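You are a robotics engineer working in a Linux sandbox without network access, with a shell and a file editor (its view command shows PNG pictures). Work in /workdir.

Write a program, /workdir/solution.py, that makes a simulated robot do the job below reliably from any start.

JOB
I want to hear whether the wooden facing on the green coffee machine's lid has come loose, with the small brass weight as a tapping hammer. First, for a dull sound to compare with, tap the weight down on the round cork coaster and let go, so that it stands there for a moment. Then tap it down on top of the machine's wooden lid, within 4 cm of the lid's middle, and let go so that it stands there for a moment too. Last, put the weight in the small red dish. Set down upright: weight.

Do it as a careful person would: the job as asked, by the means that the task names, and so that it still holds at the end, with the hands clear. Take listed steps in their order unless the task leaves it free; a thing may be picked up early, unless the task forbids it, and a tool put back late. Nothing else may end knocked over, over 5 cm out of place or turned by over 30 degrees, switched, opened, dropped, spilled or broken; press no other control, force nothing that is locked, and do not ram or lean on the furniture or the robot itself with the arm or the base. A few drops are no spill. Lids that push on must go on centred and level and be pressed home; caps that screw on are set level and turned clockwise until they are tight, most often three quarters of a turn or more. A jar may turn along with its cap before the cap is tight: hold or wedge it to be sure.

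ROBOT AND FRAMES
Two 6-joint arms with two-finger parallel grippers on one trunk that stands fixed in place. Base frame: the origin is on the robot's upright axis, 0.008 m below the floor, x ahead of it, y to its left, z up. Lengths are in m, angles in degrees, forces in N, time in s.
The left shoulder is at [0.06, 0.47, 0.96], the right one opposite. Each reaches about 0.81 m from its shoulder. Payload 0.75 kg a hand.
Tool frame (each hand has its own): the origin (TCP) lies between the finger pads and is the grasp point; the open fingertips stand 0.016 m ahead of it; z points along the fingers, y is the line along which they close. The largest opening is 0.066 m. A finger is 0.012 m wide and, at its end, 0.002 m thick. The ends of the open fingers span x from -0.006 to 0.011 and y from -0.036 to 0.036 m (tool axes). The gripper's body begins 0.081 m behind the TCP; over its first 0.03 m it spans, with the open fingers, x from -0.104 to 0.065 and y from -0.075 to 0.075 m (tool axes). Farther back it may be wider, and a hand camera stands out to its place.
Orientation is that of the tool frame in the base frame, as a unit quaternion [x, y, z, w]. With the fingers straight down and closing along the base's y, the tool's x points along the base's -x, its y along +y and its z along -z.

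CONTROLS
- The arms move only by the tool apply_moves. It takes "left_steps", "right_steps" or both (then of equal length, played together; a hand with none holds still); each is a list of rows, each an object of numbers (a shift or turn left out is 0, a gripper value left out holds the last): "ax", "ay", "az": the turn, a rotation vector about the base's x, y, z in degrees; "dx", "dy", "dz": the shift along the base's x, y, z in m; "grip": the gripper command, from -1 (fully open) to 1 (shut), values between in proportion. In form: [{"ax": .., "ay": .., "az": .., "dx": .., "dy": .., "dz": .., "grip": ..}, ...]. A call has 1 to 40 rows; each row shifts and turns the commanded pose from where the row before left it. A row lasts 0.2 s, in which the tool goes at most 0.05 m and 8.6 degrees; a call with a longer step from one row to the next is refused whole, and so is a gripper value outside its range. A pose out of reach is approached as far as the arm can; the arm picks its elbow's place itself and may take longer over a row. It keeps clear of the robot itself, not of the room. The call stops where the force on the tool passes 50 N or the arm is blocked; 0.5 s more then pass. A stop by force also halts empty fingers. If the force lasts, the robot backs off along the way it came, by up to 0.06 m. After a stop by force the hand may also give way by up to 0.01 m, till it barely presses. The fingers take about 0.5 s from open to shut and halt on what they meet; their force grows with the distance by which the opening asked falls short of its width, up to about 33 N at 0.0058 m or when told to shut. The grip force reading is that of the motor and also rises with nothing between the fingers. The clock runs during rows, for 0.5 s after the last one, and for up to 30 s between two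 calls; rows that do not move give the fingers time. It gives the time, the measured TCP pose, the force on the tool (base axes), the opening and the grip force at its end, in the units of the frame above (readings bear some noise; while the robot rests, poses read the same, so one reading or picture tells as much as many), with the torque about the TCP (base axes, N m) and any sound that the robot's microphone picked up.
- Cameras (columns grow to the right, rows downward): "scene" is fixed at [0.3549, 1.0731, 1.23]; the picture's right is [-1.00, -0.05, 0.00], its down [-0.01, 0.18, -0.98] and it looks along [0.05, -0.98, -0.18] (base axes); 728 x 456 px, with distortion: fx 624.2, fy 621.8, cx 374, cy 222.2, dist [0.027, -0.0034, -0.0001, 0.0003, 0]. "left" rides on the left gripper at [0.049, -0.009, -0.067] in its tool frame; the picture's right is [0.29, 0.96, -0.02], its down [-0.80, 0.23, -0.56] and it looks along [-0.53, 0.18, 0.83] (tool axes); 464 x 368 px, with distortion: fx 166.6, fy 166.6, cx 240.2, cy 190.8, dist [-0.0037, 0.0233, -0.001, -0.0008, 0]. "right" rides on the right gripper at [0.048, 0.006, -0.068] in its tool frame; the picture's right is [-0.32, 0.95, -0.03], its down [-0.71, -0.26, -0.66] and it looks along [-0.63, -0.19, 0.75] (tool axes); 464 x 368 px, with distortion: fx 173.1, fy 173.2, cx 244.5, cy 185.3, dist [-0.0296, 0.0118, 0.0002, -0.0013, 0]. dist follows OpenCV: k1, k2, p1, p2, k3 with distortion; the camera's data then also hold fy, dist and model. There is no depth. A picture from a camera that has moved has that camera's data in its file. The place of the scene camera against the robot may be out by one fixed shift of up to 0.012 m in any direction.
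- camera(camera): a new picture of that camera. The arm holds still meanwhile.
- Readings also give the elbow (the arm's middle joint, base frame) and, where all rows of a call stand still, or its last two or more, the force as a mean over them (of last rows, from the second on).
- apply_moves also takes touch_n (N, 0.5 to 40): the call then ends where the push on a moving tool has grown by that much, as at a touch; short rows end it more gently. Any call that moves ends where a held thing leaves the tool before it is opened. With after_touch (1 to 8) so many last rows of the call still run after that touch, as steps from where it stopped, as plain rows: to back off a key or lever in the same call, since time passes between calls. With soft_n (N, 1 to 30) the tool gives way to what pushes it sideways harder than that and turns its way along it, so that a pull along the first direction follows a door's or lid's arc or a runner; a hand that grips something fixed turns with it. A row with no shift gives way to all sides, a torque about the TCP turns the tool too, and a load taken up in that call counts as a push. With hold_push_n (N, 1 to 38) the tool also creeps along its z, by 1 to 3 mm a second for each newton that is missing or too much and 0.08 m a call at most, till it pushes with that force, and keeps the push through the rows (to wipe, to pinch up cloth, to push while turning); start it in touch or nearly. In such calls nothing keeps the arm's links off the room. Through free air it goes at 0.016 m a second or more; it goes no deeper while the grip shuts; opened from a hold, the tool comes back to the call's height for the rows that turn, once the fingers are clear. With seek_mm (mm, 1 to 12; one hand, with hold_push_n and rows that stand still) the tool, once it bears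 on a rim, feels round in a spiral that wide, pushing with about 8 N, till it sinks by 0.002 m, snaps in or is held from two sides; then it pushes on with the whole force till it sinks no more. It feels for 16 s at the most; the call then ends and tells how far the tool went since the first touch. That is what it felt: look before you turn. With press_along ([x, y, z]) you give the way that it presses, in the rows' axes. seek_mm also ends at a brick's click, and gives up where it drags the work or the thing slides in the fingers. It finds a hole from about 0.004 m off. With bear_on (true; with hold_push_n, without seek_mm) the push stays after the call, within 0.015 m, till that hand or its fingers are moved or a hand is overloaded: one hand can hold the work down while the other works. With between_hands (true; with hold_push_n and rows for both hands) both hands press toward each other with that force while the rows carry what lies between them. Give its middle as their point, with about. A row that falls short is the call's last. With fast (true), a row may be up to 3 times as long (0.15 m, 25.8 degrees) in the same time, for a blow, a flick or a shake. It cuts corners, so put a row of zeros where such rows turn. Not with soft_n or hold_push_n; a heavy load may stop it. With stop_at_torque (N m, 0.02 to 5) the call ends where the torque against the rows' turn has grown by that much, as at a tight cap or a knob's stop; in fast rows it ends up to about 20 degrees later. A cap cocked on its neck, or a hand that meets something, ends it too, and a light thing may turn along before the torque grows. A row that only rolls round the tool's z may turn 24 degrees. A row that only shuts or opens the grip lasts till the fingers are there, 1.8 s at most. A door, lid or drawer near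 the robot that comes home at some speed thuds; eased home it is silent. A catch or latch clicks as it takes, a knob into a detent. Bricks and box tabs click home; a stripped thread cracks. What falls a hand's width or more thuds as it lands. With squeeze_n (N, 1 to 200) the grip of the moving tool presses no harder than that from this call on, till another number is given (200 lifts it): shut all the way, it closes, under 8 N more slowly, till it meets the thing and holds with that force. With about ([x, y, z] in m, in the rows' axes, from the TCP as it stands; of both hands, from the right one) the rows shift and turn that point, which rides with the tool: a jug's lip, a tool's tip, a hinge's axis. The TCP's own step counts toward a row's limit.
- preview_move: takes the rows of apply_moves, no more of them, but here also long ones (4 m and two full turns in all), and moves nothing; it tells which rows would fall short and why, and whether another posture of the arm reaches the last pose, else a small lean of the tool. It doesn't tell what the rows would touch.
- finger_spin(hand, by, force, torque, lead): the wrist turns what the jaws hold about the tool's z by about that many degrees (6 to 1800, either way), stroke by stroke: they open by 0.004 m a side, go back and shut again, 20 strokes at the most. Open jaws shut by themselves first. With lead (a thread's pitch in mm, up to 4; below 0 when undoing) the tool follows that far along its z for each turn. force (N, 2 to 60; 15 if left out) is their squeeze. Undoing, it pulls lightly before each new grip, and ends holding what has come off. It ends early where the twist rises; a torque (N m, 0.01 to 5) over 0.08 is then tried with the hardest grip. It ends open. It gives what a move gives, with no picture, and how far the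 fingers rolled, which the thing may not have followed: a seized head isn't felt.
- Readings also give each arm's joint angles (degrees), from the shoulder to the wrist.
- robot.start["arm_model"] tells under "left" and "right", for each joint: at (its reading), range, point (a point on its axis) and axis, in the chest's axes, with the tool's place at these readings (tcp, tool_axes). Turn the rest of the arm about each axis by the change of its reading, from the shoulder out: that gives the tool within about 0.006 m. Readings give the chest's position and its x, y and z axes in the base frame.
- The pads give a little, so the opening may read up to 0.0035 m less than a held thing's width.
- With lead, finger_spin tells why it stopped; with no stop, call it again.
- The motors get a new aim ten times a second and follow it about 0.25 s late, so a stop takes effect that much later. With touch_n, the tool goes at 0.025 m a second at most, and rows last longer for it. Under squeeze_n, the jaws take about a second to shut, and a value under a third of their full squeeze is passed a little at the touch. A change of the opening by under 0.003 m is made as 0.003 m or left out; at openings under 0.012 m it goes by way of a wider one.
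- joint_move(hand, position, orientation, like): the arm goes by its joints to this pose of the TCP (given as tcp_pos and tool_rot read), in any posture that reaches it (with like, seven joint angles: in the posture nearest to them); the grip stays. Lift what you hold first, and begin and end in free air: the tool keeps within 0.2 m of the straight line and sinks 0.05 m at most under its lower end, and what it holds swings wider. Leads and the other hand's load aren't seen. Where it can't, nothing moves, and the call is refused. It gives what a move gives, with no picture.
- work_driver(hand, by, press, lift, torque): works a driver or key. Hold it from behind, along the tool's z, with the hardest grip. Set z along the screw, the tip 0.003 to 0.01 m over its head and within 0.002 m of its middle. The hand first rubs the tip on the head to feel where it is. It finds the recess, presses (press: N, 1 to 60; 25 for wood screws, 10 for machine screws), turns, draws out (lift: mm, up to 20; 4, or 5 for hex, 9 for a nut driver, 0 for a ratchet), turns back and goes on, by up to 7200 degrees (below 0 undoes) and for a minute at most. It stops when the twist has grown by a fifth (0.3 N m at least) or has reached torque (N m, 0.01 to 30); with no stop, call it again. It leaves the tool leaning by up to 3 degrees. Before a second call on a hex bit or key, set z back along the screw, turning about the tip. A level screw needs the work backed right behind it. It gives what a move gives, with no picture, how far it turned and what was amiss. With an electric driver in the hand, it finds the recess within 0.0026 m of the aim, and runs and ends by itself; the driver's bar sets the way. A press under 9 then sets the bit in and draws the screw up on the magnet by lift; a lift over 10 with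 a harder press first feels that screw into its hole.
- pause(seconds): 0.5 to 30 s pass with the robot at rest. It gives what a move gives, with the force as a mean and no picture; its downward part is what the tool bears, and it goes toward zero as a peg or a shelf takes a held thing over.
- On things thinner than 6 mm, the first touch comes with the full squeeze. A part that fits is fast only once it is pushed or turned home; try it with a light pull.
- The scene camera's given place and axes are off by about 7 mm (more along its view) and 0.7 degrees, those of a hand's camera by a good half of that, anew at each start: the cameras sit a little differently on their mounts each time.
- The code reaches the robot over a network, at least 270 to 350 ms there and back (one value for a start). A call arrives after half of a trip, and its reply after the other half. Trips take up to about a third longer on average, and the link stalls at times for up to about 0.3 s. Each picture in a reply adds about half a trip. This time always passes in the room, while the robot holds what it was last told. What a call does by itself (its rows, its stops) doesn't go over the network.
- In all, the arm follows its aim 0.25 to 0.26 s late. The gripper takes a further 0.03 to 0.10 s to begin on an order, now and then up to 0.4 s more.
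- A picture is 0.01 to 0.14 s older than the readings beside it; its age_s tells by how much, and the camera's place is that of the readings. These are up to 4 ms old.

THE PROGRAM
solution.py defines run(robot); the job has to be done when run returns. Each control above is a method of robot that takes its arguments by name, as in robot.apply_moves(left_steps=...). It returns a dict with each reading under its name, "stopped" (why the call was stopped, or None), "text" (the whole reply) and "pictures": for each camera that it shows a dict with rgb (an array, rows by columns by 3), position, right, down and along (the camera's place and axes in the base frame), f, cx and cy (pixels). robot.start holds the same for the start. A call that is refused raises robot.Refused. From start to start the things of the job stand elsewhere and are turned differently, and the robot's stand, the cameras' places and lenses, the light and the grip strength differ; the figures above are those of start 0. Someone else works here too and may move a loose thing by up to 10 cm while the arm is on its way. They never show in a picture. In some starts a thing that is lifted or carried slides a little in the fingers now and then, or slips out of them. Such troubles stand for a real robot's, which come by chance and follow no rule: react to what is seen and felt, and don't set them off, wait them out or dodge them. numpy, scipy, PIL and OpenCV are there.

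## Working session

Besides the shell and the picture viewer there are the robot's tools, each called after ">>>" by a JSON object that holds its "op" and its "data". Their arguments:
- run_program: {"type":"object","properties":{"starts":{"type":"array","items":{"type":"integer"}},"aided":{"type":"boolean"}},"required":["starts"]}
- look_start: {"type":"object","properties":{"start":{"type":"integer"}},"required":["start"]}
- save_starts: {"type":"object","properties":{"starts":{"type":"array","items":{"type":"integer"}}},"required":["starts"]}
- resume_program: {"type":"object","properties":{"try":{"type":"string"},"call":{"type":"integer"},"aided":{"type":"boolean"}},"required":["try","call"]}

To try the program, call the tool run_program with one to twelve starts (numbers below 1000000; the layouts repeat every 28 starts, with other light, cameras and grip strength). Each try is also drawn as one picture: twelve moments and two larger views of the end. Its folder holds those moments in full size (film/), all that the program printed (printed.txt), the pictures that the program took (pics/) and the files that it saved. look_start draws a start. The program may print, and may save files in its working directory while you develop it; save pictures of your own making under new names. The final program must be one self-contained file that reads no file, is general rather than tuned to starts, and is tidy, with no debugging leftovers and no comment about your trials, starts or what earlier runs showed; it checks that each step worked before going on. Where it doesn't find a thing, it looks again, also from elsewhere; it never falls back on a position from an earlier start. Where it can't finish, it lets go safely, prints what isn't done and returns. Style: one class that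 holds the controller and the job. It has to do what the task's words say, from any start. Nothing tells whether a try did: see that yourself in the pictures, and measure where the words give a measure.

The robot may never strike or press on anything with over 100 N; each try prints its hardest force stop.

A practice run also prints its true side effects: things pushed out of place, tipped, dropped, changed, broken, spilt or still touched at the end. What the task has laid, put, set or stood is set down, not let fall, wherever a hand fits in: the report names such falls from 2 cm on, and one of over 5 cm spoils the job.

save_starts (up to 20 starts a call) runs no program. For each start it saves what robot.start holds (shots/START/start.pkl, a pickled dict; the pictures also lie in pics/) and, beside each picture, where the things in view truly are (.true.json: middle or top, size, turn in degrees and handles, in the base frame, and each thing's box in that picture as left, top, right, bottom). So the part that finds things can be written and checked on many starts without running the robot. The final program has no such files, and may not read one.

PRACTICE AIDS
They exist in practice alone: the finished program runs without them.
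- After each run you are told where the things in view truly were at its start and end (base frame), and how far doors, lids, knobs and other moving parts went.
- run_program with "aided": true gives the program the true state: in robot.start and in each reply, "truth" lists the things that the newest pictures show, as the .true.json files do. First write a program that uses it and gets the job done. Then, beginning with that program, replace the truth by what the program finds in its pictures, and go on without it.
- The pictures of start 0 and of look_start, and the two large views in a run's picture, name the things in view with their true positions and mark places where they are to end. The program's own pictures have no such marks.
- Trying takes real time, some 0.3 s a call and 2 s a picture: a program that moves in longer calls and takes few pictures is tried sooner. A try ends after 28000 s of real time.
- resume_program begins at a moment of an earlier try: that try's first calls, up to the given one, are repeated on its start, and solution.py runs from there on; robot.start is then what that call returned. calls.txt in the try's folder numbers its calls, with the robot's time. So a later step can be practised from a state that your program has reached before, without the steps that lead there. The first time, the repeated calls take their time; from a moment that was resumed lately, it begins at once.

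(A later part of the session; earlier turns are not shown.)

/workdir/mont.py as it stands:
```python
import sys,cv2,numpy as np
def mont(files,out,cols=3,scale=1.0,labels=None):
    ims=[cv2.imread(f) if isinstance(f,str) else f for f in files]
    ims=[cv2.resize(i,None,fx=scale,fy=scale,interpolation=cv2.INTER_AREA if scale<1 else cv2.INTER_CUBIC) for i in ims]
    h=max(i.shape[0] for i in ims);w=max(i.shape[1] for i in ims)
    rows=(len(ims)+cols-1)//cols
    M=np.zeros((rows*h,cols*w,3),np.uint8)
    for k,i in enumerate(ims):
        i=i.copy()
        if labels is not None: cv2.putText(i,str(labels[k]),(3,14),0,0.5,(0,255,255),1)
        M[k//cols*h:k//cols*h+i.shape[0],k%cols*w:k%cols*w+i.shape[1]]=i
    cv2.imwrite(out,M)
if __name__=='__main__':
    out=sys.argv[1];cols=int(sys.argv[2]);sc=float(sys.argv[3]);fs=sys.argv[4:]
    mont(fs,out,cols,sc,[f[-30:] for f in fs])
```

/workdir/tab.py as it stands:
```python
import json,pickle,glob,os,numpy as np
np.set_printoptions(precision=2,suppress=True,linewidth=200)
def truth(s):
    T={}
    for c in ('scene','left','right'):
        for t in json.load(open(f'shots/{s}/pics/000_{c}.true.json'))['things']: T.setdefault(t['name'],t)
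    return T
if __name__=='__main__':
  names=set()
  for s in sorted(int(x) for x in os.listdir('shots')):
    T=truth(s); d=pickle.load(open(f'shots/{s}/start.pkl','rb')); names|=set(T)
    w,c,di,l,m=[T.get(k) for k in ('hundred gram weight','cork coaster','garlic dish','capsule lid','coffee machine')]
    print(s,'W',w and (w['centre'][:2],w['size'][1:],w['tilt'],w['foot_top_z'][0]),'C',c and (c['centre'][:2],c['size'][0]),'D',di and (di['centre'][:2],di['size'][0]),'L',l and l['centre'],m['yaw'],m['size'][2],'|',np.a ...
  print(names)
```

View /workdir/tmp/a.png

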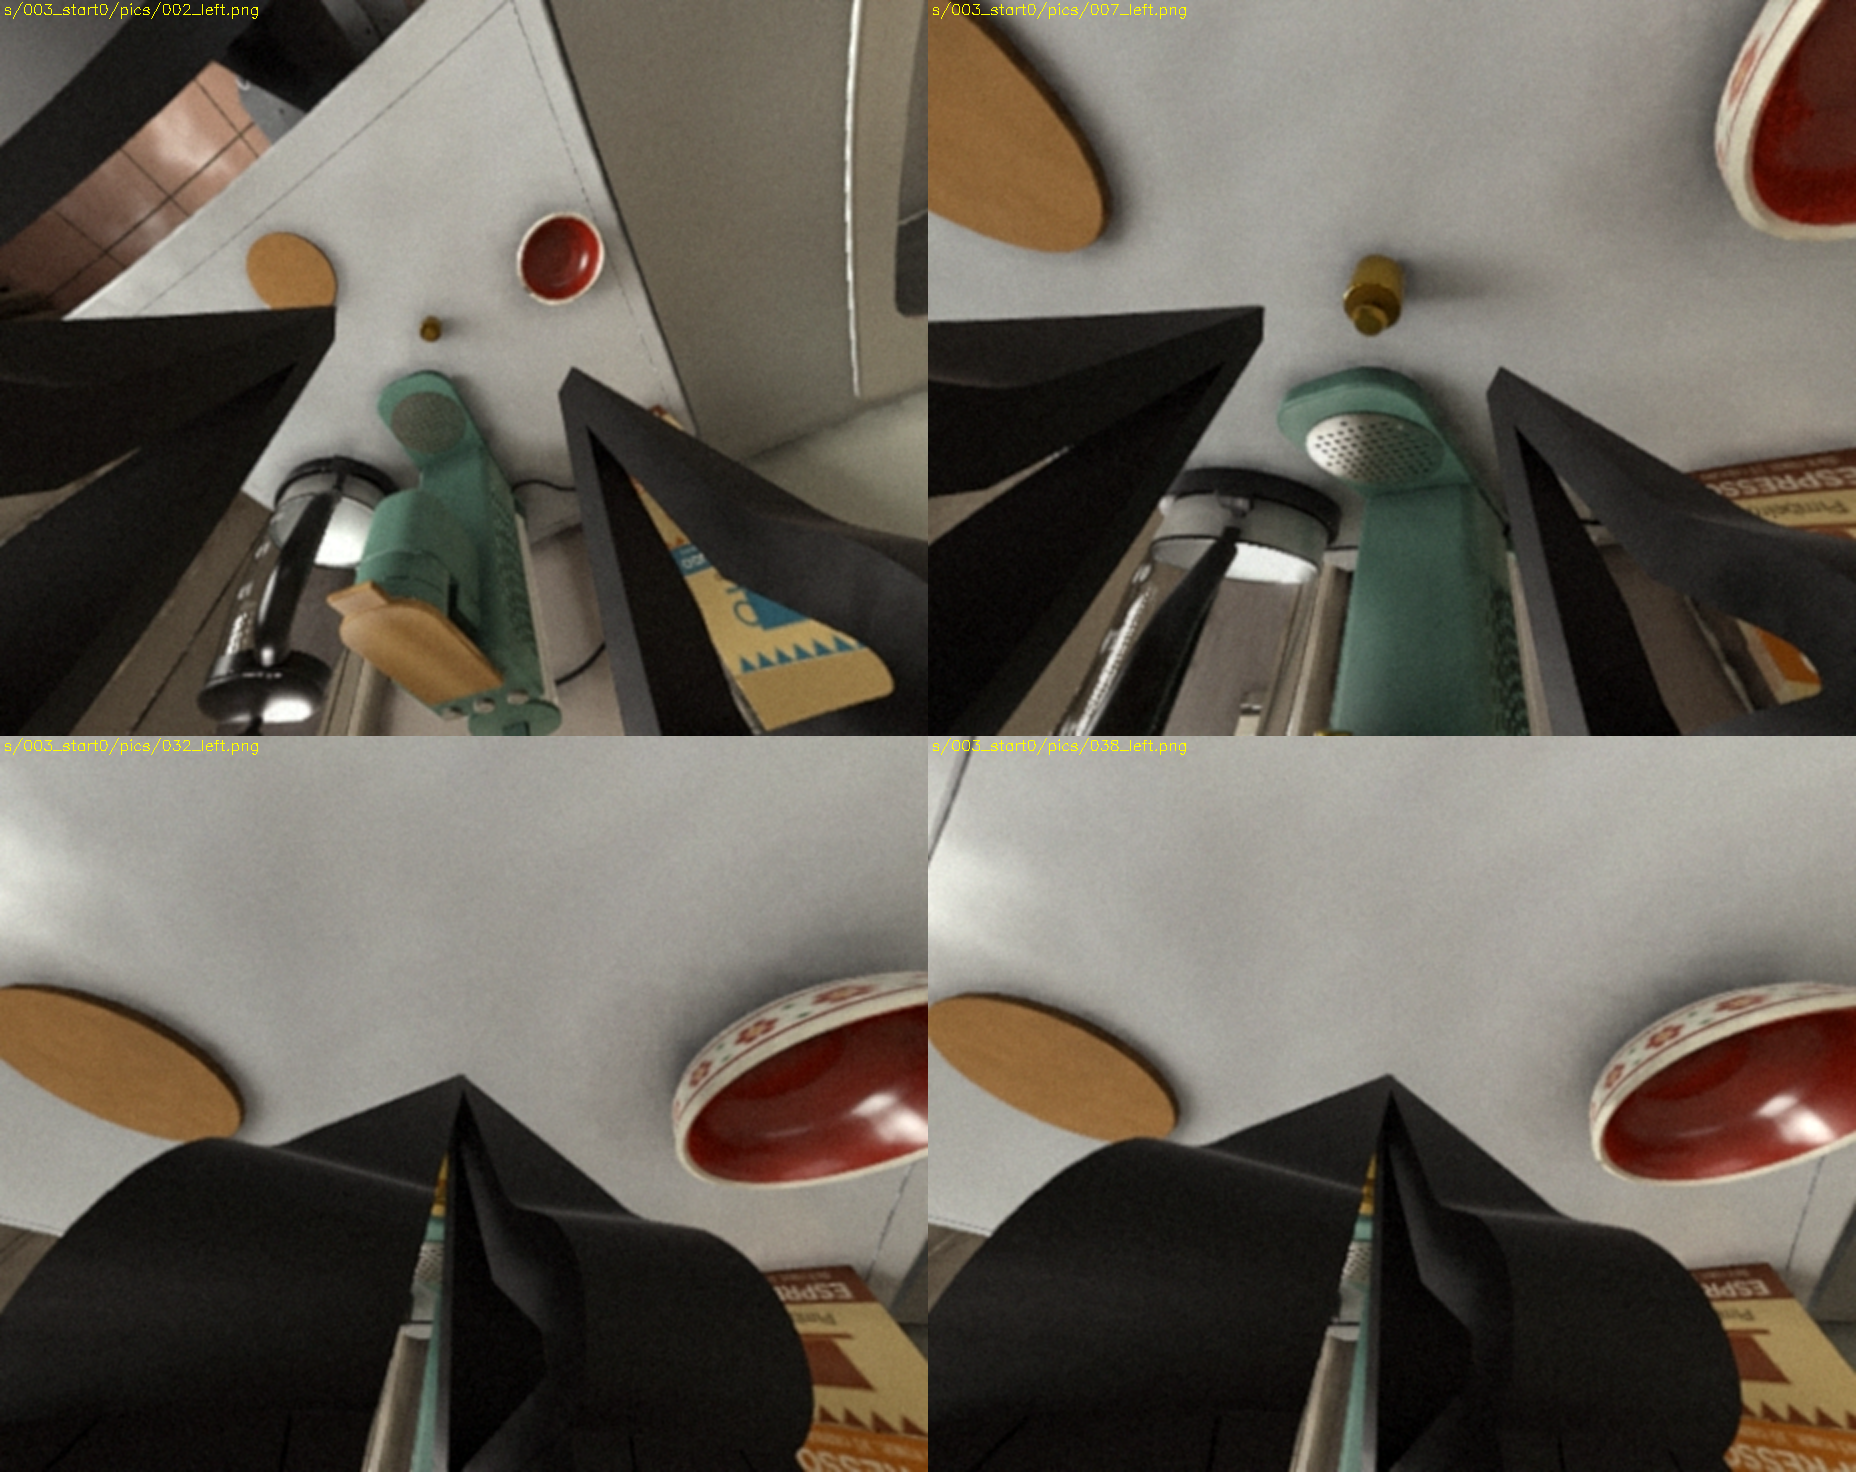

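View /workdir/runs/003_start0/film.png

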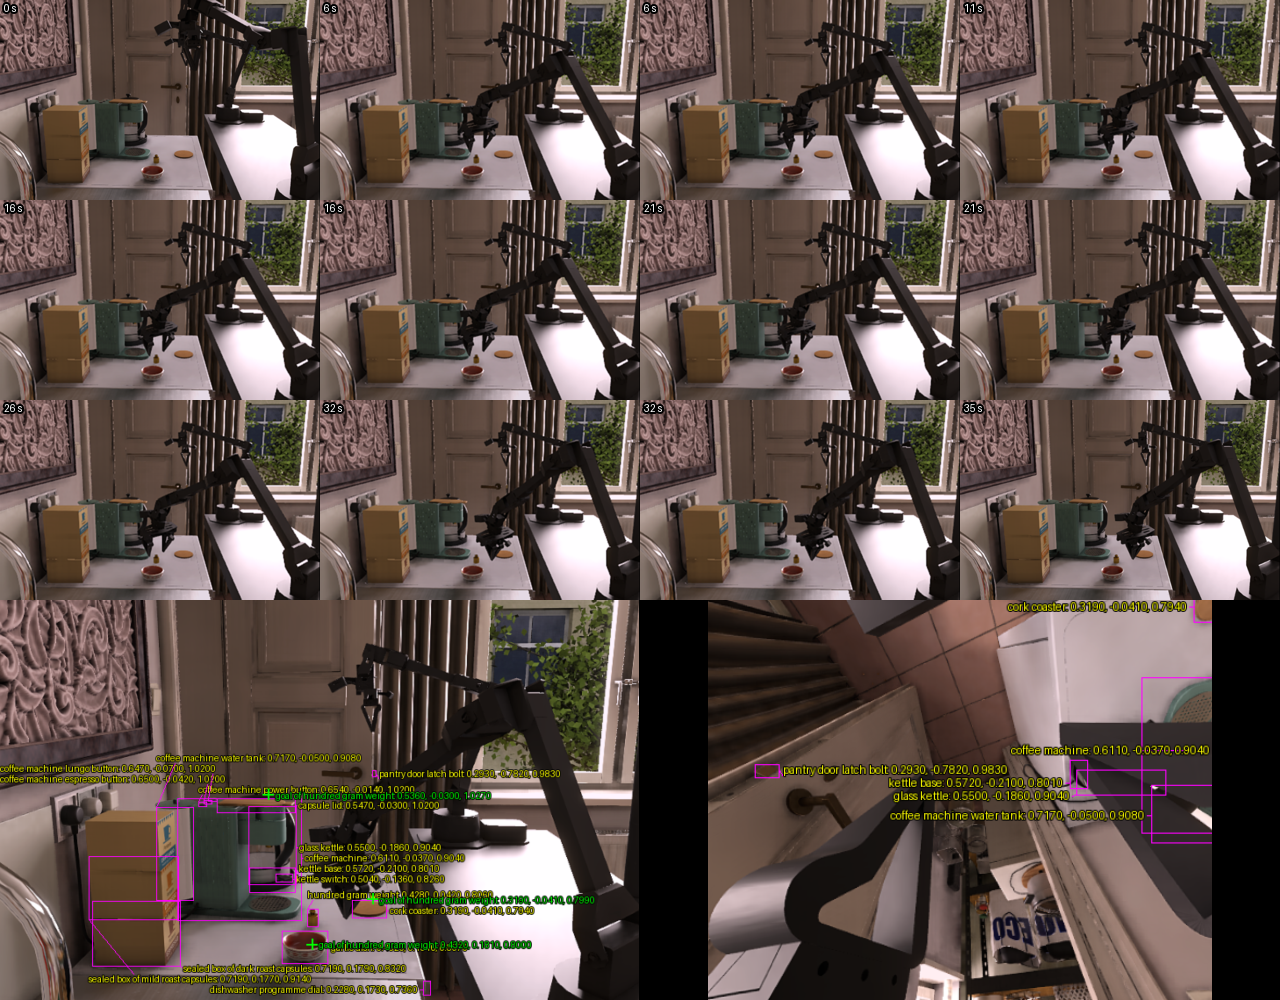

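```bash
cd /workdir && cat > reach.py <<'E'
from tab import *
def need(p,side,L=0.595):
    S=np.array([.06,.47*side,.96]);r=np.hypot(*(p-S)[:2]);z=p[2]-S[2]
    for t in range(-30,100):
        a=np.radians(t)
        if np.hypot(r-.2*np.sin(a),z+.2*np.cos(a))<=L: return t
    return 999
for s in range(28):
    T=truth(s)
    w,c,di,l,m=[T.get(k) for k in ('hundred gram weight','cork coaster','garlic dish','capsule lid','coffee machine')]
    k=m['size'][1]/.305;y=np.radians(m['yaw']);fr=np.array([np.sin(y),-np.cos(y),0])
    lid=np.array(m['centre'])+fr*.0644*k;lid[2]=m['foot_top_z'][1]+.006
    g=lid+fr*.017+[0,0,.035]
    z=w['foot_top_z'][0]
    P=[np.r_[o['centre'][:2],z+.06] for o in (w,c,di)]
    side=np.array([-fr[1],fr[0],0])
    print(s,lid.round(3),'lid',need(g,1),need(g,-1),'| W',need(P[0],1),need(P[0],-1),'| C',need(P[1],1),need(P[1],-1),'| D',need(P[2],1),need(P[2],-1),' rel W',np.array([(P[0]-lid)@fr,(P[0]-lid)@-side]),'C',np.array([(P[1]-lid)@fr,(P[1]-lid)@-side]),'D',np.array([(P[2]-lid)@fr,(P[2]-lid)@-side]), 'k %.3f %.3f'%(k,(z-.008)/.783), T.get('kettle lid',{}).get('centre'))
E
python3 reach.py
python3 - <<'E'
import cv2,json,sys
sys.path.insert(0,'/workdir')
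from mont import mont
ims=[]
for s,b in ((1,(260,0,500,260)),(3,(420,20,680,290)),(12,(460,80,720,350)),(31,(300,200,560,456)),(13,(420,0,680,200)),(24,(150,0,400,200))):
    im=cv2.imread(f'/workdir/shots/{s}/pics/000_scene.png')[b[1]:b[3],b[0]:b[2]]
    ims.append(((im/255.)**.5*255).astype('uint8'))
mont(ims,'/workdir/tmp/a.png',3,2.2)
E
```

```text
0 [ 0.55 -0.03  1.02] lid 45 35 | W -6 13 | C -4 -26 | D -30 51  rel W [0.13 0.06] C [ 0.22 -0.04] D [0.14 0.19] k 1.000 1.000 [0.57, -0.208, 0.997]
1 [ 0.5  -0.04  1.02] lid 40 24 | W -30 21 | C -17 -24 | D -30 28  rel W [0.22 0.16] C [0.23 0.01] D [0.13 0.16] k 0.997 0.996 [0.528, -0.22, 0.994]
2 [ 0.56 -0.04  1.02] lid 48 34 | W -30 13 | C 6 -30 | D 3 52  rel W [0.27 0.12] C [ 0.26 -0.09] D [0.03 0.14] k 1.007 0.992 [0.578, -0.219, 0.993]
3 [ 0.56 -0.05  1.06] lid 55 39 | W -14 -2 | C 35 -30 | D -20 35  rel W [0.21 0.05] C [ 0.14 -0.11] D [0.13 0.15] k 1.052 1.034 [0.58, -0.233, 1.036]
4 [0.55 0.03 1.02] lid 34 47 | W -15 -18 | C 17 -30 | D -17 999  rel W [ 0.24 -0.06] C [ 0.2  -0.16] D [0.04 0.18] k 1.010 0.997 None
5 [ 0.57 -0.03  1.01] lid 49 38 | W -14 15 | C 11 -14 | D -30 39  rel W [0.18 0.06] C [ 0.16 -0.06] D [0.23 0.16] k 1.000 0.981 [0.581, -0.211, 0.982]
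6 [ 0.54 -0.06  1.03] lid 50 29 | W -30 16 | C 14 -30 | D -12 999  rel W [0.28 0.12] C [ 0.22 -0.12] D [0.07 0.24] k 1.016 1.006 [0.536, -0.243, 1.006]
7 [0.53 0.01 1.01] lid 33 38 | W -19 -6 | C 14 -30 | D -30 30  rel W [0.19 0.02] C [ 0.2  -0.11] D [0.16 0.14] k 1.000 0.982 [0.597, -0.196, 0.983]
8 [ 0.51 -0.05  1.02] lid 41 24 | W -17 -3 | C -30 -9 | D -30 38  rel W [0.17 0.06] C [0.26 0.07] D [0.13 0.19] k 1.003 0.996 [0.534, -0.225, 0.996]
9 [ 0.56 -0.05  1.06] lid 57 38 | W -9 -3 | C 43 -30 | D -8 68  rel W [0.2  0.03] C [ 0.14 -0.15] D [0.08 0.2 ] k 1.043 1.038 [0.566, -0.243, 1.036]
10 [ 0.56 -0.07  1.04] lid 58 34 | W -30 18 | C 4 -28 | D 10 54  rel W [0.26 0.15] C [ 0.22 -0.03] D [0.03 0.16] k 1.030 1.011 [0.577, -0.249, 1.013]
11 [ 0.52 -0.05  1.03] lid 46 26 | W -30 7 | C -13 -28 | D -6 62  rel W [0.24 0.12] C [0.24 0.  ] D [0.02 0.2 ] k 1.016 1.005 [0.541, -0.234, 1.005]
12 [0.58 0.02 1.07] lid 50 58 | W -30 27 | C 10 -25 | D 10 999  rel W [0.27 0.08] C [ 0.2  -0.13] D [0.01 0.16] k 1.056 1.049 [0.592, -0.171, 1.047]
13 [ 0.56 -0.11  1.02] lid 68 24 | W 4 1 | C 54 -30 | D -30 20  rel W [0.15 0.07] C [ 0.16 -0.14] D [0.25 0.18] k 1.007 0.997 [0.567, -0.293, 0.997]
14 [0.55 0.04 1.04] lid 35 51 | W -30 2 | C 8 -30 | D -5 999  rel W [0.26 0.02] C [ 0.24 -0.14] D [0.01 0.14] k 1.020 1.011 None
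15 [ 0.59 -0.1   1.07] lid 84 38 | W -30 20 | C 12 -14 | D 21 49  rel W [0.26 0.22] C [0.2  0.04] D [0.02 0.17] k 1.049 1.046 [0.635, -0.286, 1.043]
16 [0.55 0.03 1.04] lid 39 48 | W -16 -7 | C 18 -30 | D -30 48  rel W [0.22 0.01] C [ 0.21 -0.11] D [0.13 0.17] k 1.023 1.013 [0.577, -0.209, 1.012]
17 [ 0.53 -0.07  1.04] lid 52 26 | W -30 9 | C 15 -30 | D 14 47  rel W [0.26 0.14] C [ 0.23 -0.09] D [-0.01  0.15] k 1.023 1.017 [0.544, -0.252, 1.015]
18 [0.51 0.02 1.05] lid 33 39 | W -30 55 | C -5 -13 | D -10 999  rel W [0.11 0.18] C [ 0.15 -0.04] D [-0.02  0.2 ] k 1.033 1.027 [0.603, -0.215, 1.026]
19 [ 0.58 -0.03  1.07] lid 58 47 | W -17 -4 | C 55 -30 | D -7 34  rel W [0.25 0.04] C [ 0.22 -0.22] D [0.12 0.12] k 1.052 1.043 [0.642, -0.289, 1.042]
20 [ 0.58 -0.07  1.07] lid 65 40 | W -30 26 | C -19 1 | D -3 999  rel W [0.32 0.16] C [0.25 0.05] D [0.08 0.22] k 1.052 1.041 [0.578, -0.257, 1.041]
21 [0.59 0.03 1.05] lid 47 58 | W -28 27 | C -10 -14 | D -30 999  rel W [0.19 0.09] C [ 0.26 -0.04] D [0.19 0.22] k 1.039 1.023 None
22 [ 0.57 -0.06  1.02] lid 55 34 | W 8 4 | C 24 -30 | D 18 62  rel W [0.13 0.02] C [ 0.21 -0.14] D [0.02 0.15] k 1.003 0.994 [0.568, -0.239, 0.993]
23 [ 0.59 -0.1   1.03] lid 73 33 | W -27 17 | C 25 -30 | D 0 38  rel W [0.24 0.14] C [ 0.18 -0.06] D [0.12 0.16] k 1.023 1.006 [0.59, -0.282, 1.007]
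24 [ 0.49 -0.08  1.02] lid 46 14 | W -3 -8 | C 30 -30 | D 1 49  rel W [0.1  0.08] C [ 0.13 -0.06] D [-0.05  0.19] k 1.000 0.996 [0.609, -0.294, 0.995]
25 [ 0.57 -0.03  1.04] lid 51 40 | W 0 -3 | C -9 -26 | D -14 31  rel W [ 0.17 -0.  ] C [ 0.26 -0.04] D [0.14 0.11] k 1.026 1.009 [0.579, -0.218, 1.01]
26 [0.57 0.1  1.07] lid 37 74 | W -30 43 | C 12 -30 | D -30 999  rel W [0.13 0.1 ] C [ 0.3  -0.11] D [0.07 0.22] k 1.052 1.050 None
27 [0.58 0.03 1.07] lid 48 59 | W -30 21 | C 12 -13 | D 7 999  rel W [0.25 0.08] C [ 0.18 -0.09] D [0.01 0.13] k 1.049 1.049 [0.617, -0.214, 1.046]
```

View /workdir/tmp/a.png

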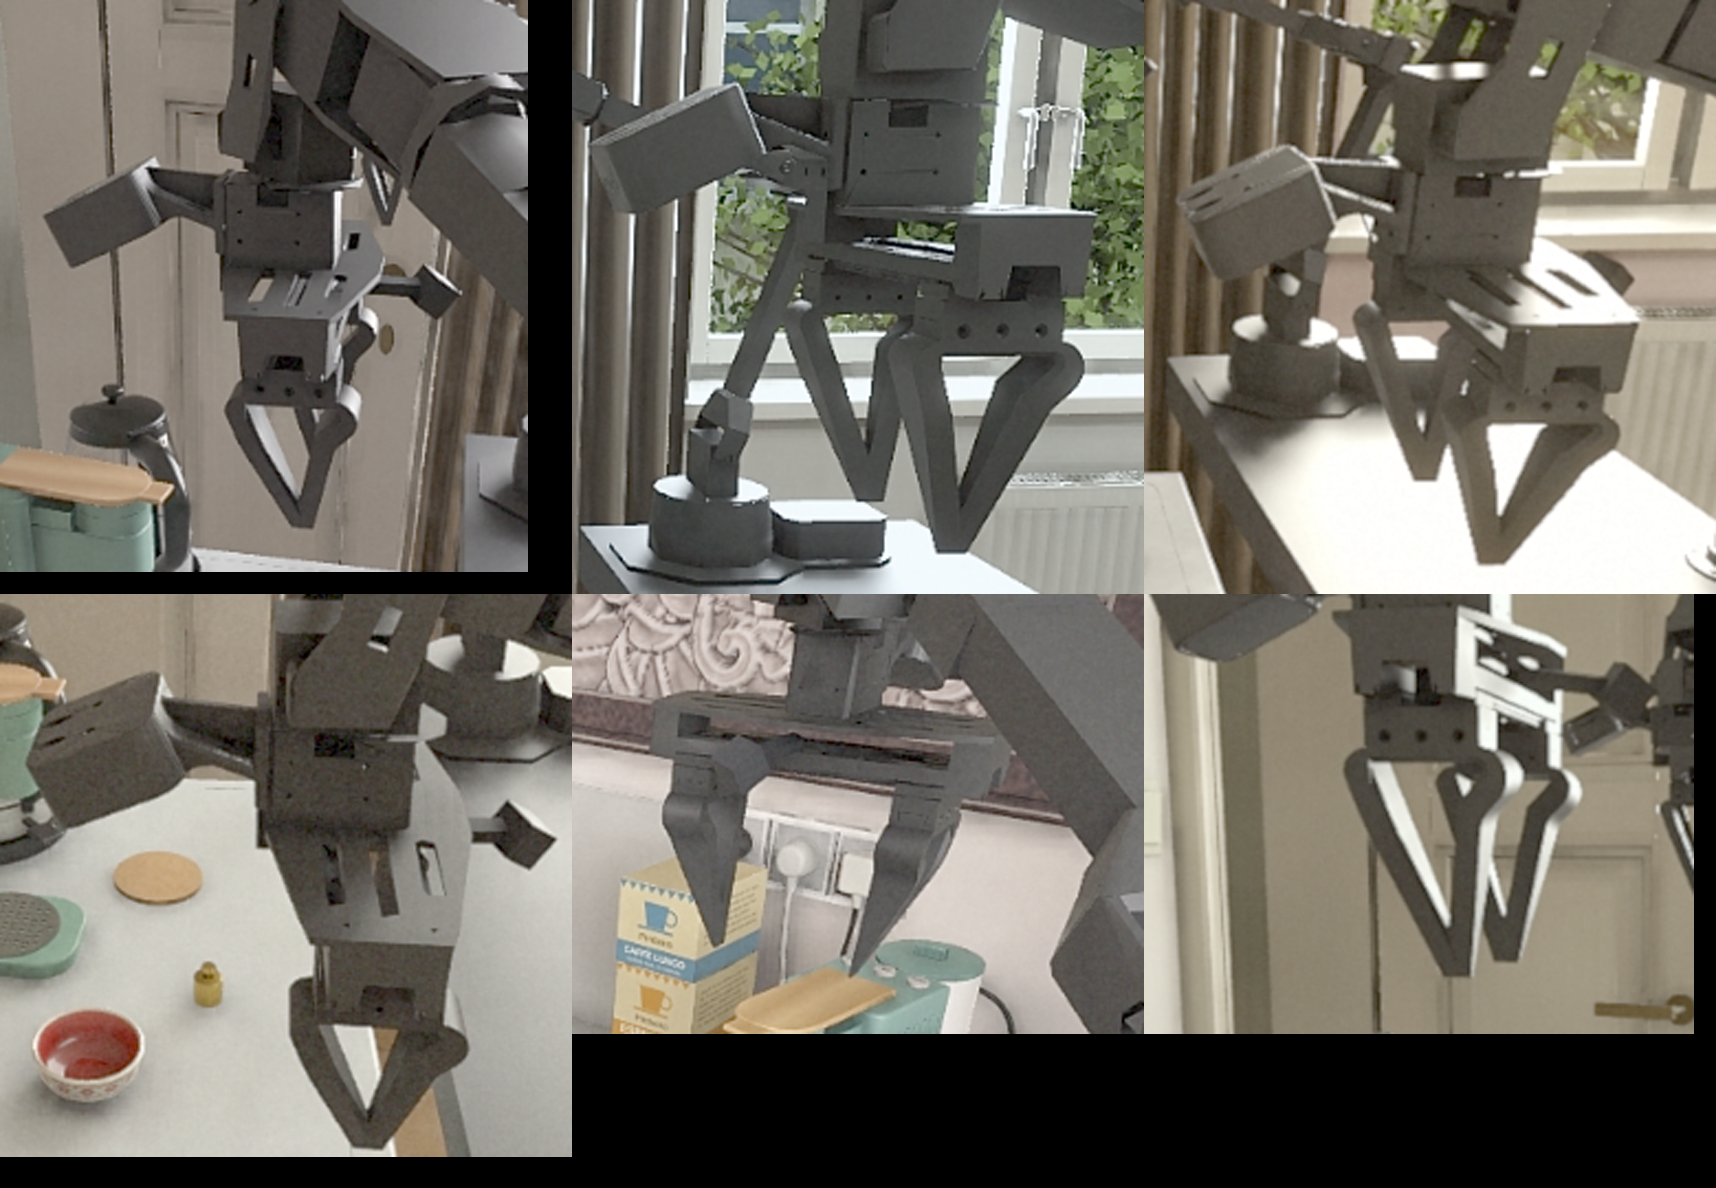

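```bash
cd /workdir && cat > kin.py <<'E'
import numpy as np
from scipy.spatial.transform import Rotation as Ro
class Kin:
    def __init__(s,start,h):
        m=start['arm_model'][h];i=[0,1,3,4,5,6];s.i=i
        s.c=np.array(start['chest position'])
        s.at=np.radians(m['at'])[i];s.P=np.array(m['point'])[i]+s.c;s.A=np.array(m['axis'])[i];s.A/=np.linalg.norm(s.A,axis=1)[:,None]
        s.tcp=np.array(m['tcp'])+s.c;s.R=Ro.from_matrix(np.array(m['tool_axes']).T).as_matrix()
    def fk(s,q,full=False):
        R=np.eye(3);t=np.zeros(3);ax=[];pt=[]
        for a,p,d in zip(s.A,s.P,q-s.at):
            ax.append(R@a);pt.append(R@p+t)
            r=Ro.from_rotvec(a*d).as_matrix();t=t+R@(p-r@p);R=R@r
        p=R@s.tcp+t;ax=np.array(ax);pt=np.array(pt)
        J=np.vstack([np.cross(ax,p-pt).T,ax.T])
        if full: return p,R@s.R,J,pt
        return p,R@s.R,J
    def ik(s,p,R,q):
        q=q.copy()
        for _ in range(50):
            p0,R0,J=s.fk(q);e=np.r_[p-p0,Ro.from_matrix(R@R0.T).as_rotvec()]
            if np.abs(e).max()<1e-6:break
            d=np.linalg.solve(J.T@J+1e-6*np.eye(6),J.T@e);q+=d*min(1,.3/np.abs(d).max())
        return q
E
python3 - <<'E'
import pickle,re,numpy as np
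from kin import *
np.set_printoptions(precision=2,suppress=True,linewidth=200)
st=pickle.load(open('shots/0/start.pkl','rb'));K=Kin(st,'left')
L=pickle.load(open('runs/003_start0/log.pkl','rb'))
cm=[np.array(m.split(),float) for m in re.findall(r' cmd \[(.*?)\]',open('runs/003_start0/printed.txt').read())]
yaw=np.degrees(np.arctan2(.042-.47,.428-.06))
for k,((tag,r),c) in enumerate(zip(L,cm)):
    if tag=='cam':continue
    q=np.radians(r['left_joint angles'])[K.i]
    R=(Ro.from_euler('z',yaw,degrees=True)*Ro.from_euler('y',180-(20 if k>1 else 0),degrees=True)).as_matrix()
    qm=K.ik(np.array(r['left_tcp_pos']),Ro.from_quat(r['left_tool_rot']).as_matrix(),q)
    qc=K.ik(c,R,q);p,_,J=K.fk(q)
    print(tag,np.degrees(qm),'lag',np.degrees(qc-qm),'tau',-J.T@np.r_[r['left_wrist_force'],r['left_torque']],(p-r['left_tcp_pos'])*1e3)
E
```

```text
go [ 49.55  28.92  48.92   0.45 102.87   0.83] lag [ 0.38  0.99 -1.41 -0.46 -0.25 -0.25] tau [ 0.02 -2.58 -6.1   0.12 -4.87 -0.08] [-0.18 -0.14 -0.05]
go [49.6  24.24 86.84  0.5  51.53 -0.09] lag [ 0.11 -1.48 -0.13 -0.69 -0.95  0.55] tau [-0.07 -0.4   4.96  0.03  3.5   0.03] [ 0.04 -0.4   0.63]
go [49.25 33.19 80.84  0.83 46.88 -0.66] lag [ 0.07  1.71 -2.49 -0.84 -0.07  0.62] tau [-0.8  -1.15 -5.11 -0.07 -3.41  0.05] [-0.26 -0.37  0.07]
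pause [49.27 33.39 80.72  0.76 46.68 -0.6 ] lag [ 0.05  1.5  -2.38 -0.77  0.12  0.56] tau [-0.43 -0.37 -4.88 -0.02 -3.54  0.03] [-0.15 -0.49  0.54]
go [49.24 33.74 80.56  0.87 46.33 -0.74] lag [ 0.08  1.39 -2.02 -0.87  0.04  0.7 ] tau [-0.31  0.74 -2.31  0.03 -2.04  0.07] [-0.03 -0.66  0.8 ]
go [49.3  34.07 80.61  0.78 45.85 -0.64] lag [ 0.02  1.31 -1.9  -0.79  0.09  0.6 ] tau [-0.2   1.07 -1.49  0.03 -1.56  0.03] [-0.13 -0.34 -0.19]
go [49.24 34.52 80.62  1.02 45.18 -0.74] lag [ 0.08  1.11 -1.74 -1.02  0.34  0.69] tau [-0.83  0.65 -2.2  -0.09 -1.91  0.07] [0.16 0.43 0.21]
go [49.21 34.86 80.54  1.03 44.93 -0.77] lag [ 0.1   1.02 -1.48 -1.04  0.17  0.73] tau [-0.09  1.35 -0.91  0.08 -1.24  0.04] [0.08 0.25 0.25]
go [49.23 35.13 80.48  0.97 44.62 -0.72] lag [ 0.09  1.02 -1.26 -0.97  0.06  0.68] tau [-0.32  2.37  0.97 -0.01 -0.24  0.02] [-0.01  0.29 -0.3 ]
go [49.18 35.33 80.48  1.01 44.15 -0.8 ] lag [ 0.14  1.07 -1.11 -1.01  0.11  0.76] tau [-0.37  2.9   2.49  0.01  0.66  0.07] [-0.35 -0.21 -0.16]
go [49.12 35.29 80.57  1.04 44.12 -0.87] lag [ 0.19  0.85 -1.35 -1.04  0.56  0.83] tau [-0.29  1.97  0.95  0.    0.24  0.03] [ 0.19 -0.08 -0.16]
go [49.15 35.28 80.61  0.93 44.49 -0.78] lag [ 0.17  0.6  -1.55 -0.93  0.61  0.74] tau [-0.4   1.44  1.54  0.    0.82  0.06] [-0.    0.05 -0.15]
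go [49.12 35.23 80.72  1.12 44.76 -0.87] lag [ 0.2   0.41 -1.83 -1.13  0.76  0.83] tau [-0.17 -0.77 -1.95  0.02 -0.93  0.01] [ 0.22  0.13 -0.21]
go [49.03 35.26 80.59  1.14 45.39 -1.03] lag [ 0.29  0.12 -1.87 -1.14  0.56  0.99] tau [ 0.04 -2.53 -4.5   0.05 -2.18  0.01] [ 0.53 -0.03  0.1 ]
go [48.92 35.28 79.97  1.04 45.75 -1.01] lag [ 0.13  0.47 -1.92 -0.92  0.49  0.64] tau [-0.65 -1.83 -4.75 -0.   -2.57  0.08] [-0.16 -0.12 -0.3 ]
go [48.62 35.26 79.38  1.27 45.96 -1.44] lag [ 0.18  0.85 -2.   -1.03  0.58  0.74] tau [-0.99 -1.17 -5.17 -0.13 -3.09  0.05] [ 0.22 -0.09  0.59]
go [48.44 35.27 79.03  1.23 46.09 -1.65] lag [ 0.1   1.22 -2.32 -0.87  0.76  0.62] tau [-0.41 -1.31 -5.48  0.02 -3.28  0.02] [-0.23  0.16 -0.26]
go [48.09 35.81 78.15  1.47 46.55 -2.22] lag [ 0.19  1.06 -2.14 -0.99  0.61  0.88] tau [-0.9  -1.62 -5.79 -0.04 -3.44  0.1 ] [ 0.05 -0.26 -0.05]
go [48.1  35.85 78.08  1.46 46.58 -2.21] lag [ 0.44  0.64 -1.37 -1.1   0.27  1.19] tau [0.47 1.96 1.27 0.19 0.1  0.08] [-0.27  0.18 -0.17]
go [48.3  35.79 78.65  1.59 46.12 -2.09] lag [ 0.49  0.32 -1.26 -1.35  0.42  1.39] tau [ 0.58  2.75  3.59  0.07  1.51 -0.02] [0.18 0.18 0.1 ]
go [48.58 35.83 79.4   1.57 45.81 -1.76] lag [ 0.47 -0.08 -1.34 -1.45  0.43  1.39] tau [ 0.26  1.54  3.81 -0.05  2.01 -0.03] [-0.18  0.2   0.13]
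go [48.92 35.86 79.68  1.22 45.79 -1.07] lag [ 0.39 -0.48 -0.97 -1.23  0.16  1.03] tau [ 0.37  1.24  3.89 -0.06  2.16 -0.07] [0.01 0.02 0.47]
go [51.58 25.04 99.82 -0.13 37.02  2.43] lag [ 0.35 -1.31 -0.64 -1.35  0.14  1.15] tau [ 0.26 -0.71  4.3  -0.04  2.61 -0.08] [0.62 0.16 0.47]
go [ 51.56  24.82 101.22   0.03  34.48   2.32] lag [ 0.36  7.02  0.27 -2.01 -7.73  1.86] tau [-0.2  -0.83 -0.95 -0.08 -0.16 -0.02] [0.16 0.01 0.24]
pause [ 51.63  24.79 101.28  -0.28  34.4    2.6 ] lag [ 0.3   7.05  0.2  -1.7  -7.64  1.57] tau [-0.1   0.66  1.83 -0.08  0.96 -0.03] [-0.04  0.17  0.13]
go [ 51.63  24.79 101.28  -0.28  34.4    2.6 ] lag [ 0.3   7.05  0.2  -1.7  -7.64  1.57] tau [-0.19  0.25  1.37 -0.07  0.79 -0.03] [-0.04  0.17  0.13]
go [ 51.65  24.05 100.72  -0.16  37.61   2.53] lag [ 0.27  5.28  0.42 -1.64 -8.01  1.44] tau [ 0.11 -4.41 -2.86 -0.08 -0.43 -0.07] [ 0.41 -0.01  0.58]
```

```bash
cd /workdir && cat > exp_base.py <<'E'
import numpy as np, pickle
from scipy.spatial.transform import Rotation as Ro
np.set_printoptions(precision=4,suppress=True,linewidth=200)
LOG=[]
SIDE={'left':1,'right':-1}
def rot(yaw,pitch):
    return Ro.from_euler('z',yaw,degrees=True)*Ro.from_euler('y',180-pitch,degrees=True)
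def need(p,side,L=0.595):
    S=np.array([.06,.47*side,.96]);r=np.hypot(*(p-S)[:2]);z=p[2]-S[2]
    for t in range(-30,100):
        a=np.radians(t)
        if np.hypot(r-.2*np.sin(a),z+.2*np.cos(a))<=L: return t
    return 999
class A:
    def __init__(s,robot,h):
        s.robot=robot;s.h=h;s.r=robot.start;s.side=SIDE[h]
        s.p=np.array(robot.start[h+'_tcp_pos']);s.R=Ro.from_quat(robot.start[h+'_tool_rot'])
    def note(s,tag,r):
        if 'time_s' in r: s.r=r
        LOG.append(dict(tag=tag,h=s.h,r=r,last=s.r,p=s.p.copy(),R=s.R.as_matrix()))
        if r['stopped']: print(tag,r['stopped'])
        return r
    def pos(s): return np.array(s.r[s.h+'_tcp_pos'])
    def go(s,p,R=None,grip=None,step=0.03,tag='go',**kw):
        R=R or s.R;d=np.array(p)-s.p;a=(R*s.R.inv()).as_rotvec(degrees=True)
        n=int(max(1,np.ceil(np.linalg.norm(d)/step),np.ceil(np.linalg.norm(a)/7)))
        row=dict(zip(('dx','dy','dz','ax','ay','az'),map(float,np.r_[d,a]/n)))
        if grip is not None: row['grip']=grip
        s.p=np.array(p,float);s.R=R
        return s.note(tag,s.robot.apply_moves(**{s.h+'_steps':[row]*n},**kw))
    def yaw(s,p): return np.degrees(np.arctan2(p[1]-.47*s.side,p[0]-.06))
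    def at(s,p,pitch,back=0,dy=0,**kw):
        p=np.array(p);R=rot(s.yaw(p)+dy,pitch);return s.go(p-back*R.apply([0,0,1]),R,**kw)
    def cam(s,tag,c=None):
        s.note('pause',s.robot.pause(seconds=0.5))
        return s.note('cam '+tag,s.robot.camera(camera=c or s.h))
def things(robot):
    T={t['name']:t for t in robot.start['truth']}
    w,c,d,m=[T[k] for k in ('hundred gram weight','cork coaster','garlic dish','coffee machine')]
    k=m['size'][1]/.305;y=np.radians(m['yaw']);fr=np.array([np.sin(y),-np.cos(y),0])
    lid=np.array(m['centre'])+fr*.0644*k;lid[2]=m['foot_top_z'][1]+.006
    return [np.array(o['centre']) for o in (w,c,d)]+[lid,fr]
E
cat exp_base.py > solution.py; cat >> solution.py <<'E'
def run(robot):
    w,c,d,lid,fr=things(robot)
    LOG.append(dict(tag='start',r=robot.start,last=robot.start))
    arms={h:A(robot,h) for h in SIDE}
    Z=np.array([0,0,1.])
    arms['right'].go([.3,-.47,1.16],rot(0,0))
    for h,a in arms.items():
        s=a.side
        a.at([.30,.17*s,1.17],20);a.cam('survey')
        a.at([.36,.14*s,1.17],35);a.cam('survey2')
        g=lid+fr*.015+Z*.04
        t=need(g,s)
        if t<=52:
            t=max(t,35)
            a.at(g+Z*.02,t,.08);a.cam('lid far')
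            a.at(g+Z*.01,t,.025);a.cam('lid near')
        a.at([.28,.17*s,1.12],30)
        a.at([.28,.15*s,1.0],30);a.cam('low')
        for name,p,t0 in (('w',w,30),('c',c,40),('d',d,20)):
            t=max(t0,need(p+Z*.06,s))
            if t>45 or (name=='d' and s<0): continue
            a.at(p+Z*.06,t,.08);a.cam(name+' far')
            a.at(p+Z*.03,t,.03);a.cam(name+' near')
            if name=='c':
                a.go(a.p+Z*.03)
                for i in range(12): a.go(a.p-Z*.0025,tag='step')
                for i in range(12): a.go(a.p+Z*.0025,tag='step')
            a.at(p+Z*.06,t,.08);a.cam(name+' far again')
            a.at([.28,.15*s,1.0],30)
        a.cam('low again');a.cam('scene','scene')
        a.go([.3,.47*s,1.16],rot(0,0))
    pickle.dump(LOG,open('log.pkl','wb'))
E
```

```text
(no output)
```

>>> {"op": "run_program", "data": {"starts": [4,7,12,22], "aided": true}}

```text
start 4: the program ran to its end; ended at 172 s after 143 calls; force stops 0; side effects: none; picture: runs/004_start4/film.png
truly, at the start (base frame, m): hundred gram weight middle [0.307, -0.006, 0.805], turned -163.0 degrees; cork coaster middle [0.342, -0.11, 0.792], turned -128.0 degrees; coffee machine middle [0.615, 0.028, 0.903], turned -94.0 degrees; garlic dish middle [0.525, 0.214, 0.805], turned 87.0 degrees; pantry door latch bolt middle [0.337, -0.741, 0.983], slid to -0.0 (shut 0.0, open 0.012); capsule lid middle [0.55, 0.032, 1.021], turned to -0.0 degrees (shut 0.0, open 85.0); pantry door handle middle [0.406, -0.771, 0.983], turned to -0.0 degrees (shut 0.0, open 38.0); coffee machine power button middle [0.657, 0.054, 1.02], slid to -0.0 (shut 0.0, open 0.003); coffee machine espresso button middle [0.655, 0.025, 1.02], slid to -0.0 (shut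 0.0, open 0.003); coffee machine lungo button middle [0.653, -0.004, 1.02], slid to -0.0 (shut 0.0, open 0.003)
truly, at the end (base frame, m): hundred gram weight middle [0.307, -0.006, 0.805], turned -163.0 degrees; cork coaster middle [0.342, -0.11, 0.792], turned -128.0 degrees; coffee machine middle [0.615, 0.028, 0.903], turned -94.0 degrees; garlic dish middle [0.525, 0.214, 0.805], turned 87.0 degrees; pantry door latch bolt middle [0.337, -0.741, 0.983], slid to -0.0 (shut 0.0, open 0.012); pantry door handle middle [0.406, -0.771, 0.983], turned to -0.0 degrees (shut 0.0, open 38.0)
truly, parts that move: pantry door latch bolt slides from 0 (shut) to 12 (open) mm: -0 at the start, -0 to -0 on the way, -0 at the end; capsule lid turns from 0 (shut) to 85 (open) degrees: -0 at the start, -0 to -0 on the way, -0 at the end; pantry door handle turns from 0 (shut) to 38 (open) degrees: -0 at the start, -0 to -0 on the way, -0 at the end; coffee machine power button slides from 0 (shut) to 3 (open) mm: -0 at the start, -0 to -0 on the way, -0 at the end; coffee machine espresso button slides from 0 (shut) to 3 (open) mm: -0 at the start, -0 to -0 on the way, -0 at the end; coffee machine lungo button slides from 0 (shut) to 3 (open) mm: -0 at the start, -0 to -0 on the way, -0 at the end; dishwasher programme dial turns from 0 (shut) to 120 (open) degrees: 0 at the start, 0 to 0 on the way, 0 at the end; kettle lid turns from 0 (shut) to 82 (open) degrees: -0 at the start, -0 to -0 on the way, -0 at the end

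start 7: the program ran to its end; ended at 172 s after 143 calls; force stops 0; side effects: none; picture: runs/004_start7/film.png
truly, at the start (base frame, m): hundred gram weight middle [0.339, 0.024, 0.793], turned -55.0 degrees; cork coaster middle [0.338, -0.104, 0.78], turned -7.0 degrees; coffee machine middle [0.598, 0.017, 0.89], turned -88.0 degrees; garlic dish middle [0.368, 0.149, 0.793], turned 172.0 degrees; capsule lid middle [0.534, 0.015, 1.007], turned to -0.0 degrees (shut 0.0, open 85.0); kettle lid middle [0.597, -0.196, 0.983], turned to -0.0 degrees (shut 0.0, open 82.0); coffee machine lungo button middle [0.638, -0.011, 1.006], slid to -0.0 (shut 0.0, open 0.003); coffee machine espresso button middle [0.638, 0.018, 1.006], slid to -0.0 (shut 0.0, open 0.003); coffee machine power button middle [0.637, 0.046, 1.006], slid to -0.0 (shut 0.0, open 0.003); kettle switch middle [0.527, -0.126, 0.812], turned to 0.0 degrees (shut 0.0, open 14.0); dishwasher start button middle [0.246, 0.124, 0.723], slid to -0.0 (shut 0.0, open 0.003); dishwasher programme dial middle [0.237, 0.17, 0.722], turned to 0.0 degrees (shut 0.0, open 120.0)
truly, at the end (base frame, m): hundred gram weight middle [0.298, -0.015, 0.793], turned -54.0 degrees; cork coaster middle [0.338, -0.104, 0.78], turned -7.0 degrees; coffee machine middle [0.598, 0.017, 0.89], turned -88.0 degrees; garlic dish middle [0.368, 0.149, 0.793], turned 172.0 degrees; pantry door latch bolt middle [0.347, -0.783, 0.969], slid to -0.0 (shut 0.0, open 0.012); pantry door handle middle [0.415, -0.812, 0.969], turned to -0.0 degrees (shut 0.0, open 38.0)
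truly, parts that move: capsule lid turns from 0 (shut) to 85 (open) degrees: -0 at the start, -0 to -0 on the way, -0 at the end; kettle lid turns from 0 (shut) to 82 (open) degrees: -0 at the start, -0 to -0 on the way, -0 at the end; coffee machine lungo button slides from 0 (shut) to 3 (open) mm: -0 at the start, -0 to -0 on the way, -0 at the end; coffee machine espresso button slides from 0 (shut) to 3 (open) mm: -0 at the start, -0 to -0 on the way, -0 at the end; coffee machine power button slides from 0 (shut) to 3 (open) mm: -0 at the start, -0 to -0 on the way, -0 at the end; kettle switch turns from 0 (shut) to 14 (open) degrees: 0 at the start, 0 to 0 on the way, 0 at the end; dishwasher start button slides from 0 (shut) to 3 (open) mm: -0 at the start, -0 to -0 on the way, -0 at the end; dishwasher programme dial turns from 0 (shut) to 120 (open) degrees: 0 at the start, 0 to 0 on the way, 0 at the end

start 12: the program ran to its end; ended at 171 s after 137 calls; force stops 0; side effects: none; picture: runs/004_start12/film.png
truly, at the start (base frame, m): hundred gram weight middle [0.331, 0.149, 0.845], turned 95.0 degrees; cork coaster middle [0.358, -0.069, 0.832], turned -35.0 degrees; coffee machine middle [0.65, 0.006, 0.949], turned -101.0 degrees; garlic dish middle [0.599, 0.176, 0.846], turned 40.0 degrees; pantry door latch bolt middle [0.253, -0.752, 1.032], slid to -0.0 (shut 0.0, open 0.013); pantry door handle middle [0.32, -0.792, 1.032], turned to -0.0 degrees (shut 0.0, open 38.0); dishwasher power button middle [0.274, 0.308, 0.773], slid to -0.0 (shut 0.0, open 0.003); kettle lid middle [0.592, -0.171, 1.047], turned to -0.0 degrees (shut 0.0, open 82.0); dishwasher programme dial middle [0.264, 0.26, 0.771], turned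 to 0.0 degrees (shut 0.0, open 120.0)
truly, at the end (base frame, m): hundred gram weight middle [0.331, 0.149, 0.845], turned 95.0 degrees; cork coaster middle [0.387, -0.129, 0.832], turned -35.0 degrees; coffee machine middle [0.65, 0.006, 0.949], turned -101.0 degrees; garlic dish middle [0.599, 0.176, 0.846], turned 40.0 degrees; pantry door latch bolt middle [0.253, -0.752, 1.032], slid to -0.0 (shut 0.0, open 0.013); pantry door handle middle [0.32, -0.792, 1.032], turned to -0.0 degrees (shut 0.0, open 38.0); kettle lid middle [0.592, -0.171, 1.047], turned to -0.0 degrees (shut 0.0, open 82.0)
truly, parts that move: pantry door latch bolt slides from 0 (shut) to 13 (open) mm: -0 at the start, -0 to -0 on the way, -0 at the end; pantry door handle turns from 0 (shut) to 38 (open) degrees: -0 at the start, -0 to -0 on the way, -0 at the end; dishwasher power button slides from 0 (shut) to 3 (open) mm: -0 at the start, -0 to -0 on the way, -0 at the end; kettle lid turns from 0 (shut) to 82 (open) degrees: -0 at the start, -0 to -0 on the way, -0 at the end; dishwasher programme dial turns from 0 (shut) to 120 (open) degrees: 0 at the start, 0 to 0 on the way, 0 at the end; capsule lid turns from 0 (shut) to 85 (open) degrees: -0 at the start, -0 to -0 on the way, -0 at the end; dishwasher start button slides from 0 (shut) to 3 (open) mm: -0 at the start, -0 to -0 on the way, -0 at the end; coffee machine power button slides from 0 (shut) to 3 (open) mm: -0 at the start, -0 to -0 on the way, -0 at the end

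start 22: the program ran to its end; ended at 179 s after 137 calls; force stops 0; side effects: none; picture: runs/004_start22/film.png
truly, at the start (base frame, m): hundred gram weight middle [0.445, -0.008, 0.802], turned 117.0 degrees; cork coaster middle [0.327, -0.145, 0.789], turned 121.0 degrees; coffee machine middle [0.63, -0.074, 0.9], turned -104.0 degrees; garlic dish middle [0.587, 0.092, 0.802], turned -150.0 degrees; capsule lid middle [0.567, -0.058, 1.016], turned to -0.0 degrees (shut 0.0, open 85.0); kettle lid middle [0.568, -0.239, 0.993], turned to -0.0 degrees (shut 0.0, open 82.0); coffee machine lungo button middle [0.661, -0.111, 1.016], slid to -0.0 (shut 0.0, open 0.003); kettle switch middle [0.511, -0.159, 0.821], turned to 0.0 degrees (shut 0.0, open 14.0); coffee machine espresso button middle [0.668, -0.083, 1.016], slid to -0.0 (shut 0.0, open 0.003)
truly, at the end (base frame, m): hundred gram weight middle [0.445, -0.008, 0.802], turned 117.0 degrees; cork coaster middle [0.327, -0.145, 0.789], turned 121.0 degrees; coffee machine middle [0.63, -0.074, 0.9], turned -104.0 degrees; garlic dish middle [0.587, 0.092, 0.802], turned -150.0 degrees; pantry door latch bolt middle [0.222, -0.777, 0.978], slid to -0.0 (shut 0.0, open 0.012); pantry door handle middle [0.284, -0.818, 0.979], turned to -0.0 degrees (shut 0.0, open 38.0); kettle lid middle [0.568, -0.239, 0.993], turned to -0.0 degrees (shut 0.0, open 82.0)
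truly, parts that move: capsule lid turns from 0 (shut) to 85 (open) degrees: -0 at the start, -0 to -0 on the way, -0 at the end; kettle lid turns from 0 (shut) to 82 (open) degrees: -0 at the start, -0 to -0 on the way, -0 at the end; coffee machine lungo button slides from 0 (shut) to 3 (open) mm: -0 at the start, -0 to -0 on the way, -0 at the end; kettle switch turns from 0 (shut) to 14 (open) degrees: 0 at the start, 0 to 0 on the way, 0 at the end; coffee machine espresso button slides from 0 (shut) to 3 (open) mm: -0 at the start, -0 to -0 on the way, -0 at the end; pantry door latch bolt slides from 0 (shut) to 12 (open) mm: -0 at the start, -0 to -0 on the way, -0 at the end; pantry door handle turns from 0 (shut) to 38 (open) degrees: -0 at the start, -0 to -0 on the way, -0 at the end; dishwasher programme dial turns from 0 (shut) to 120 (open) degrees: 0 at the start, 0 to 0 on the way, 0 at the end
```

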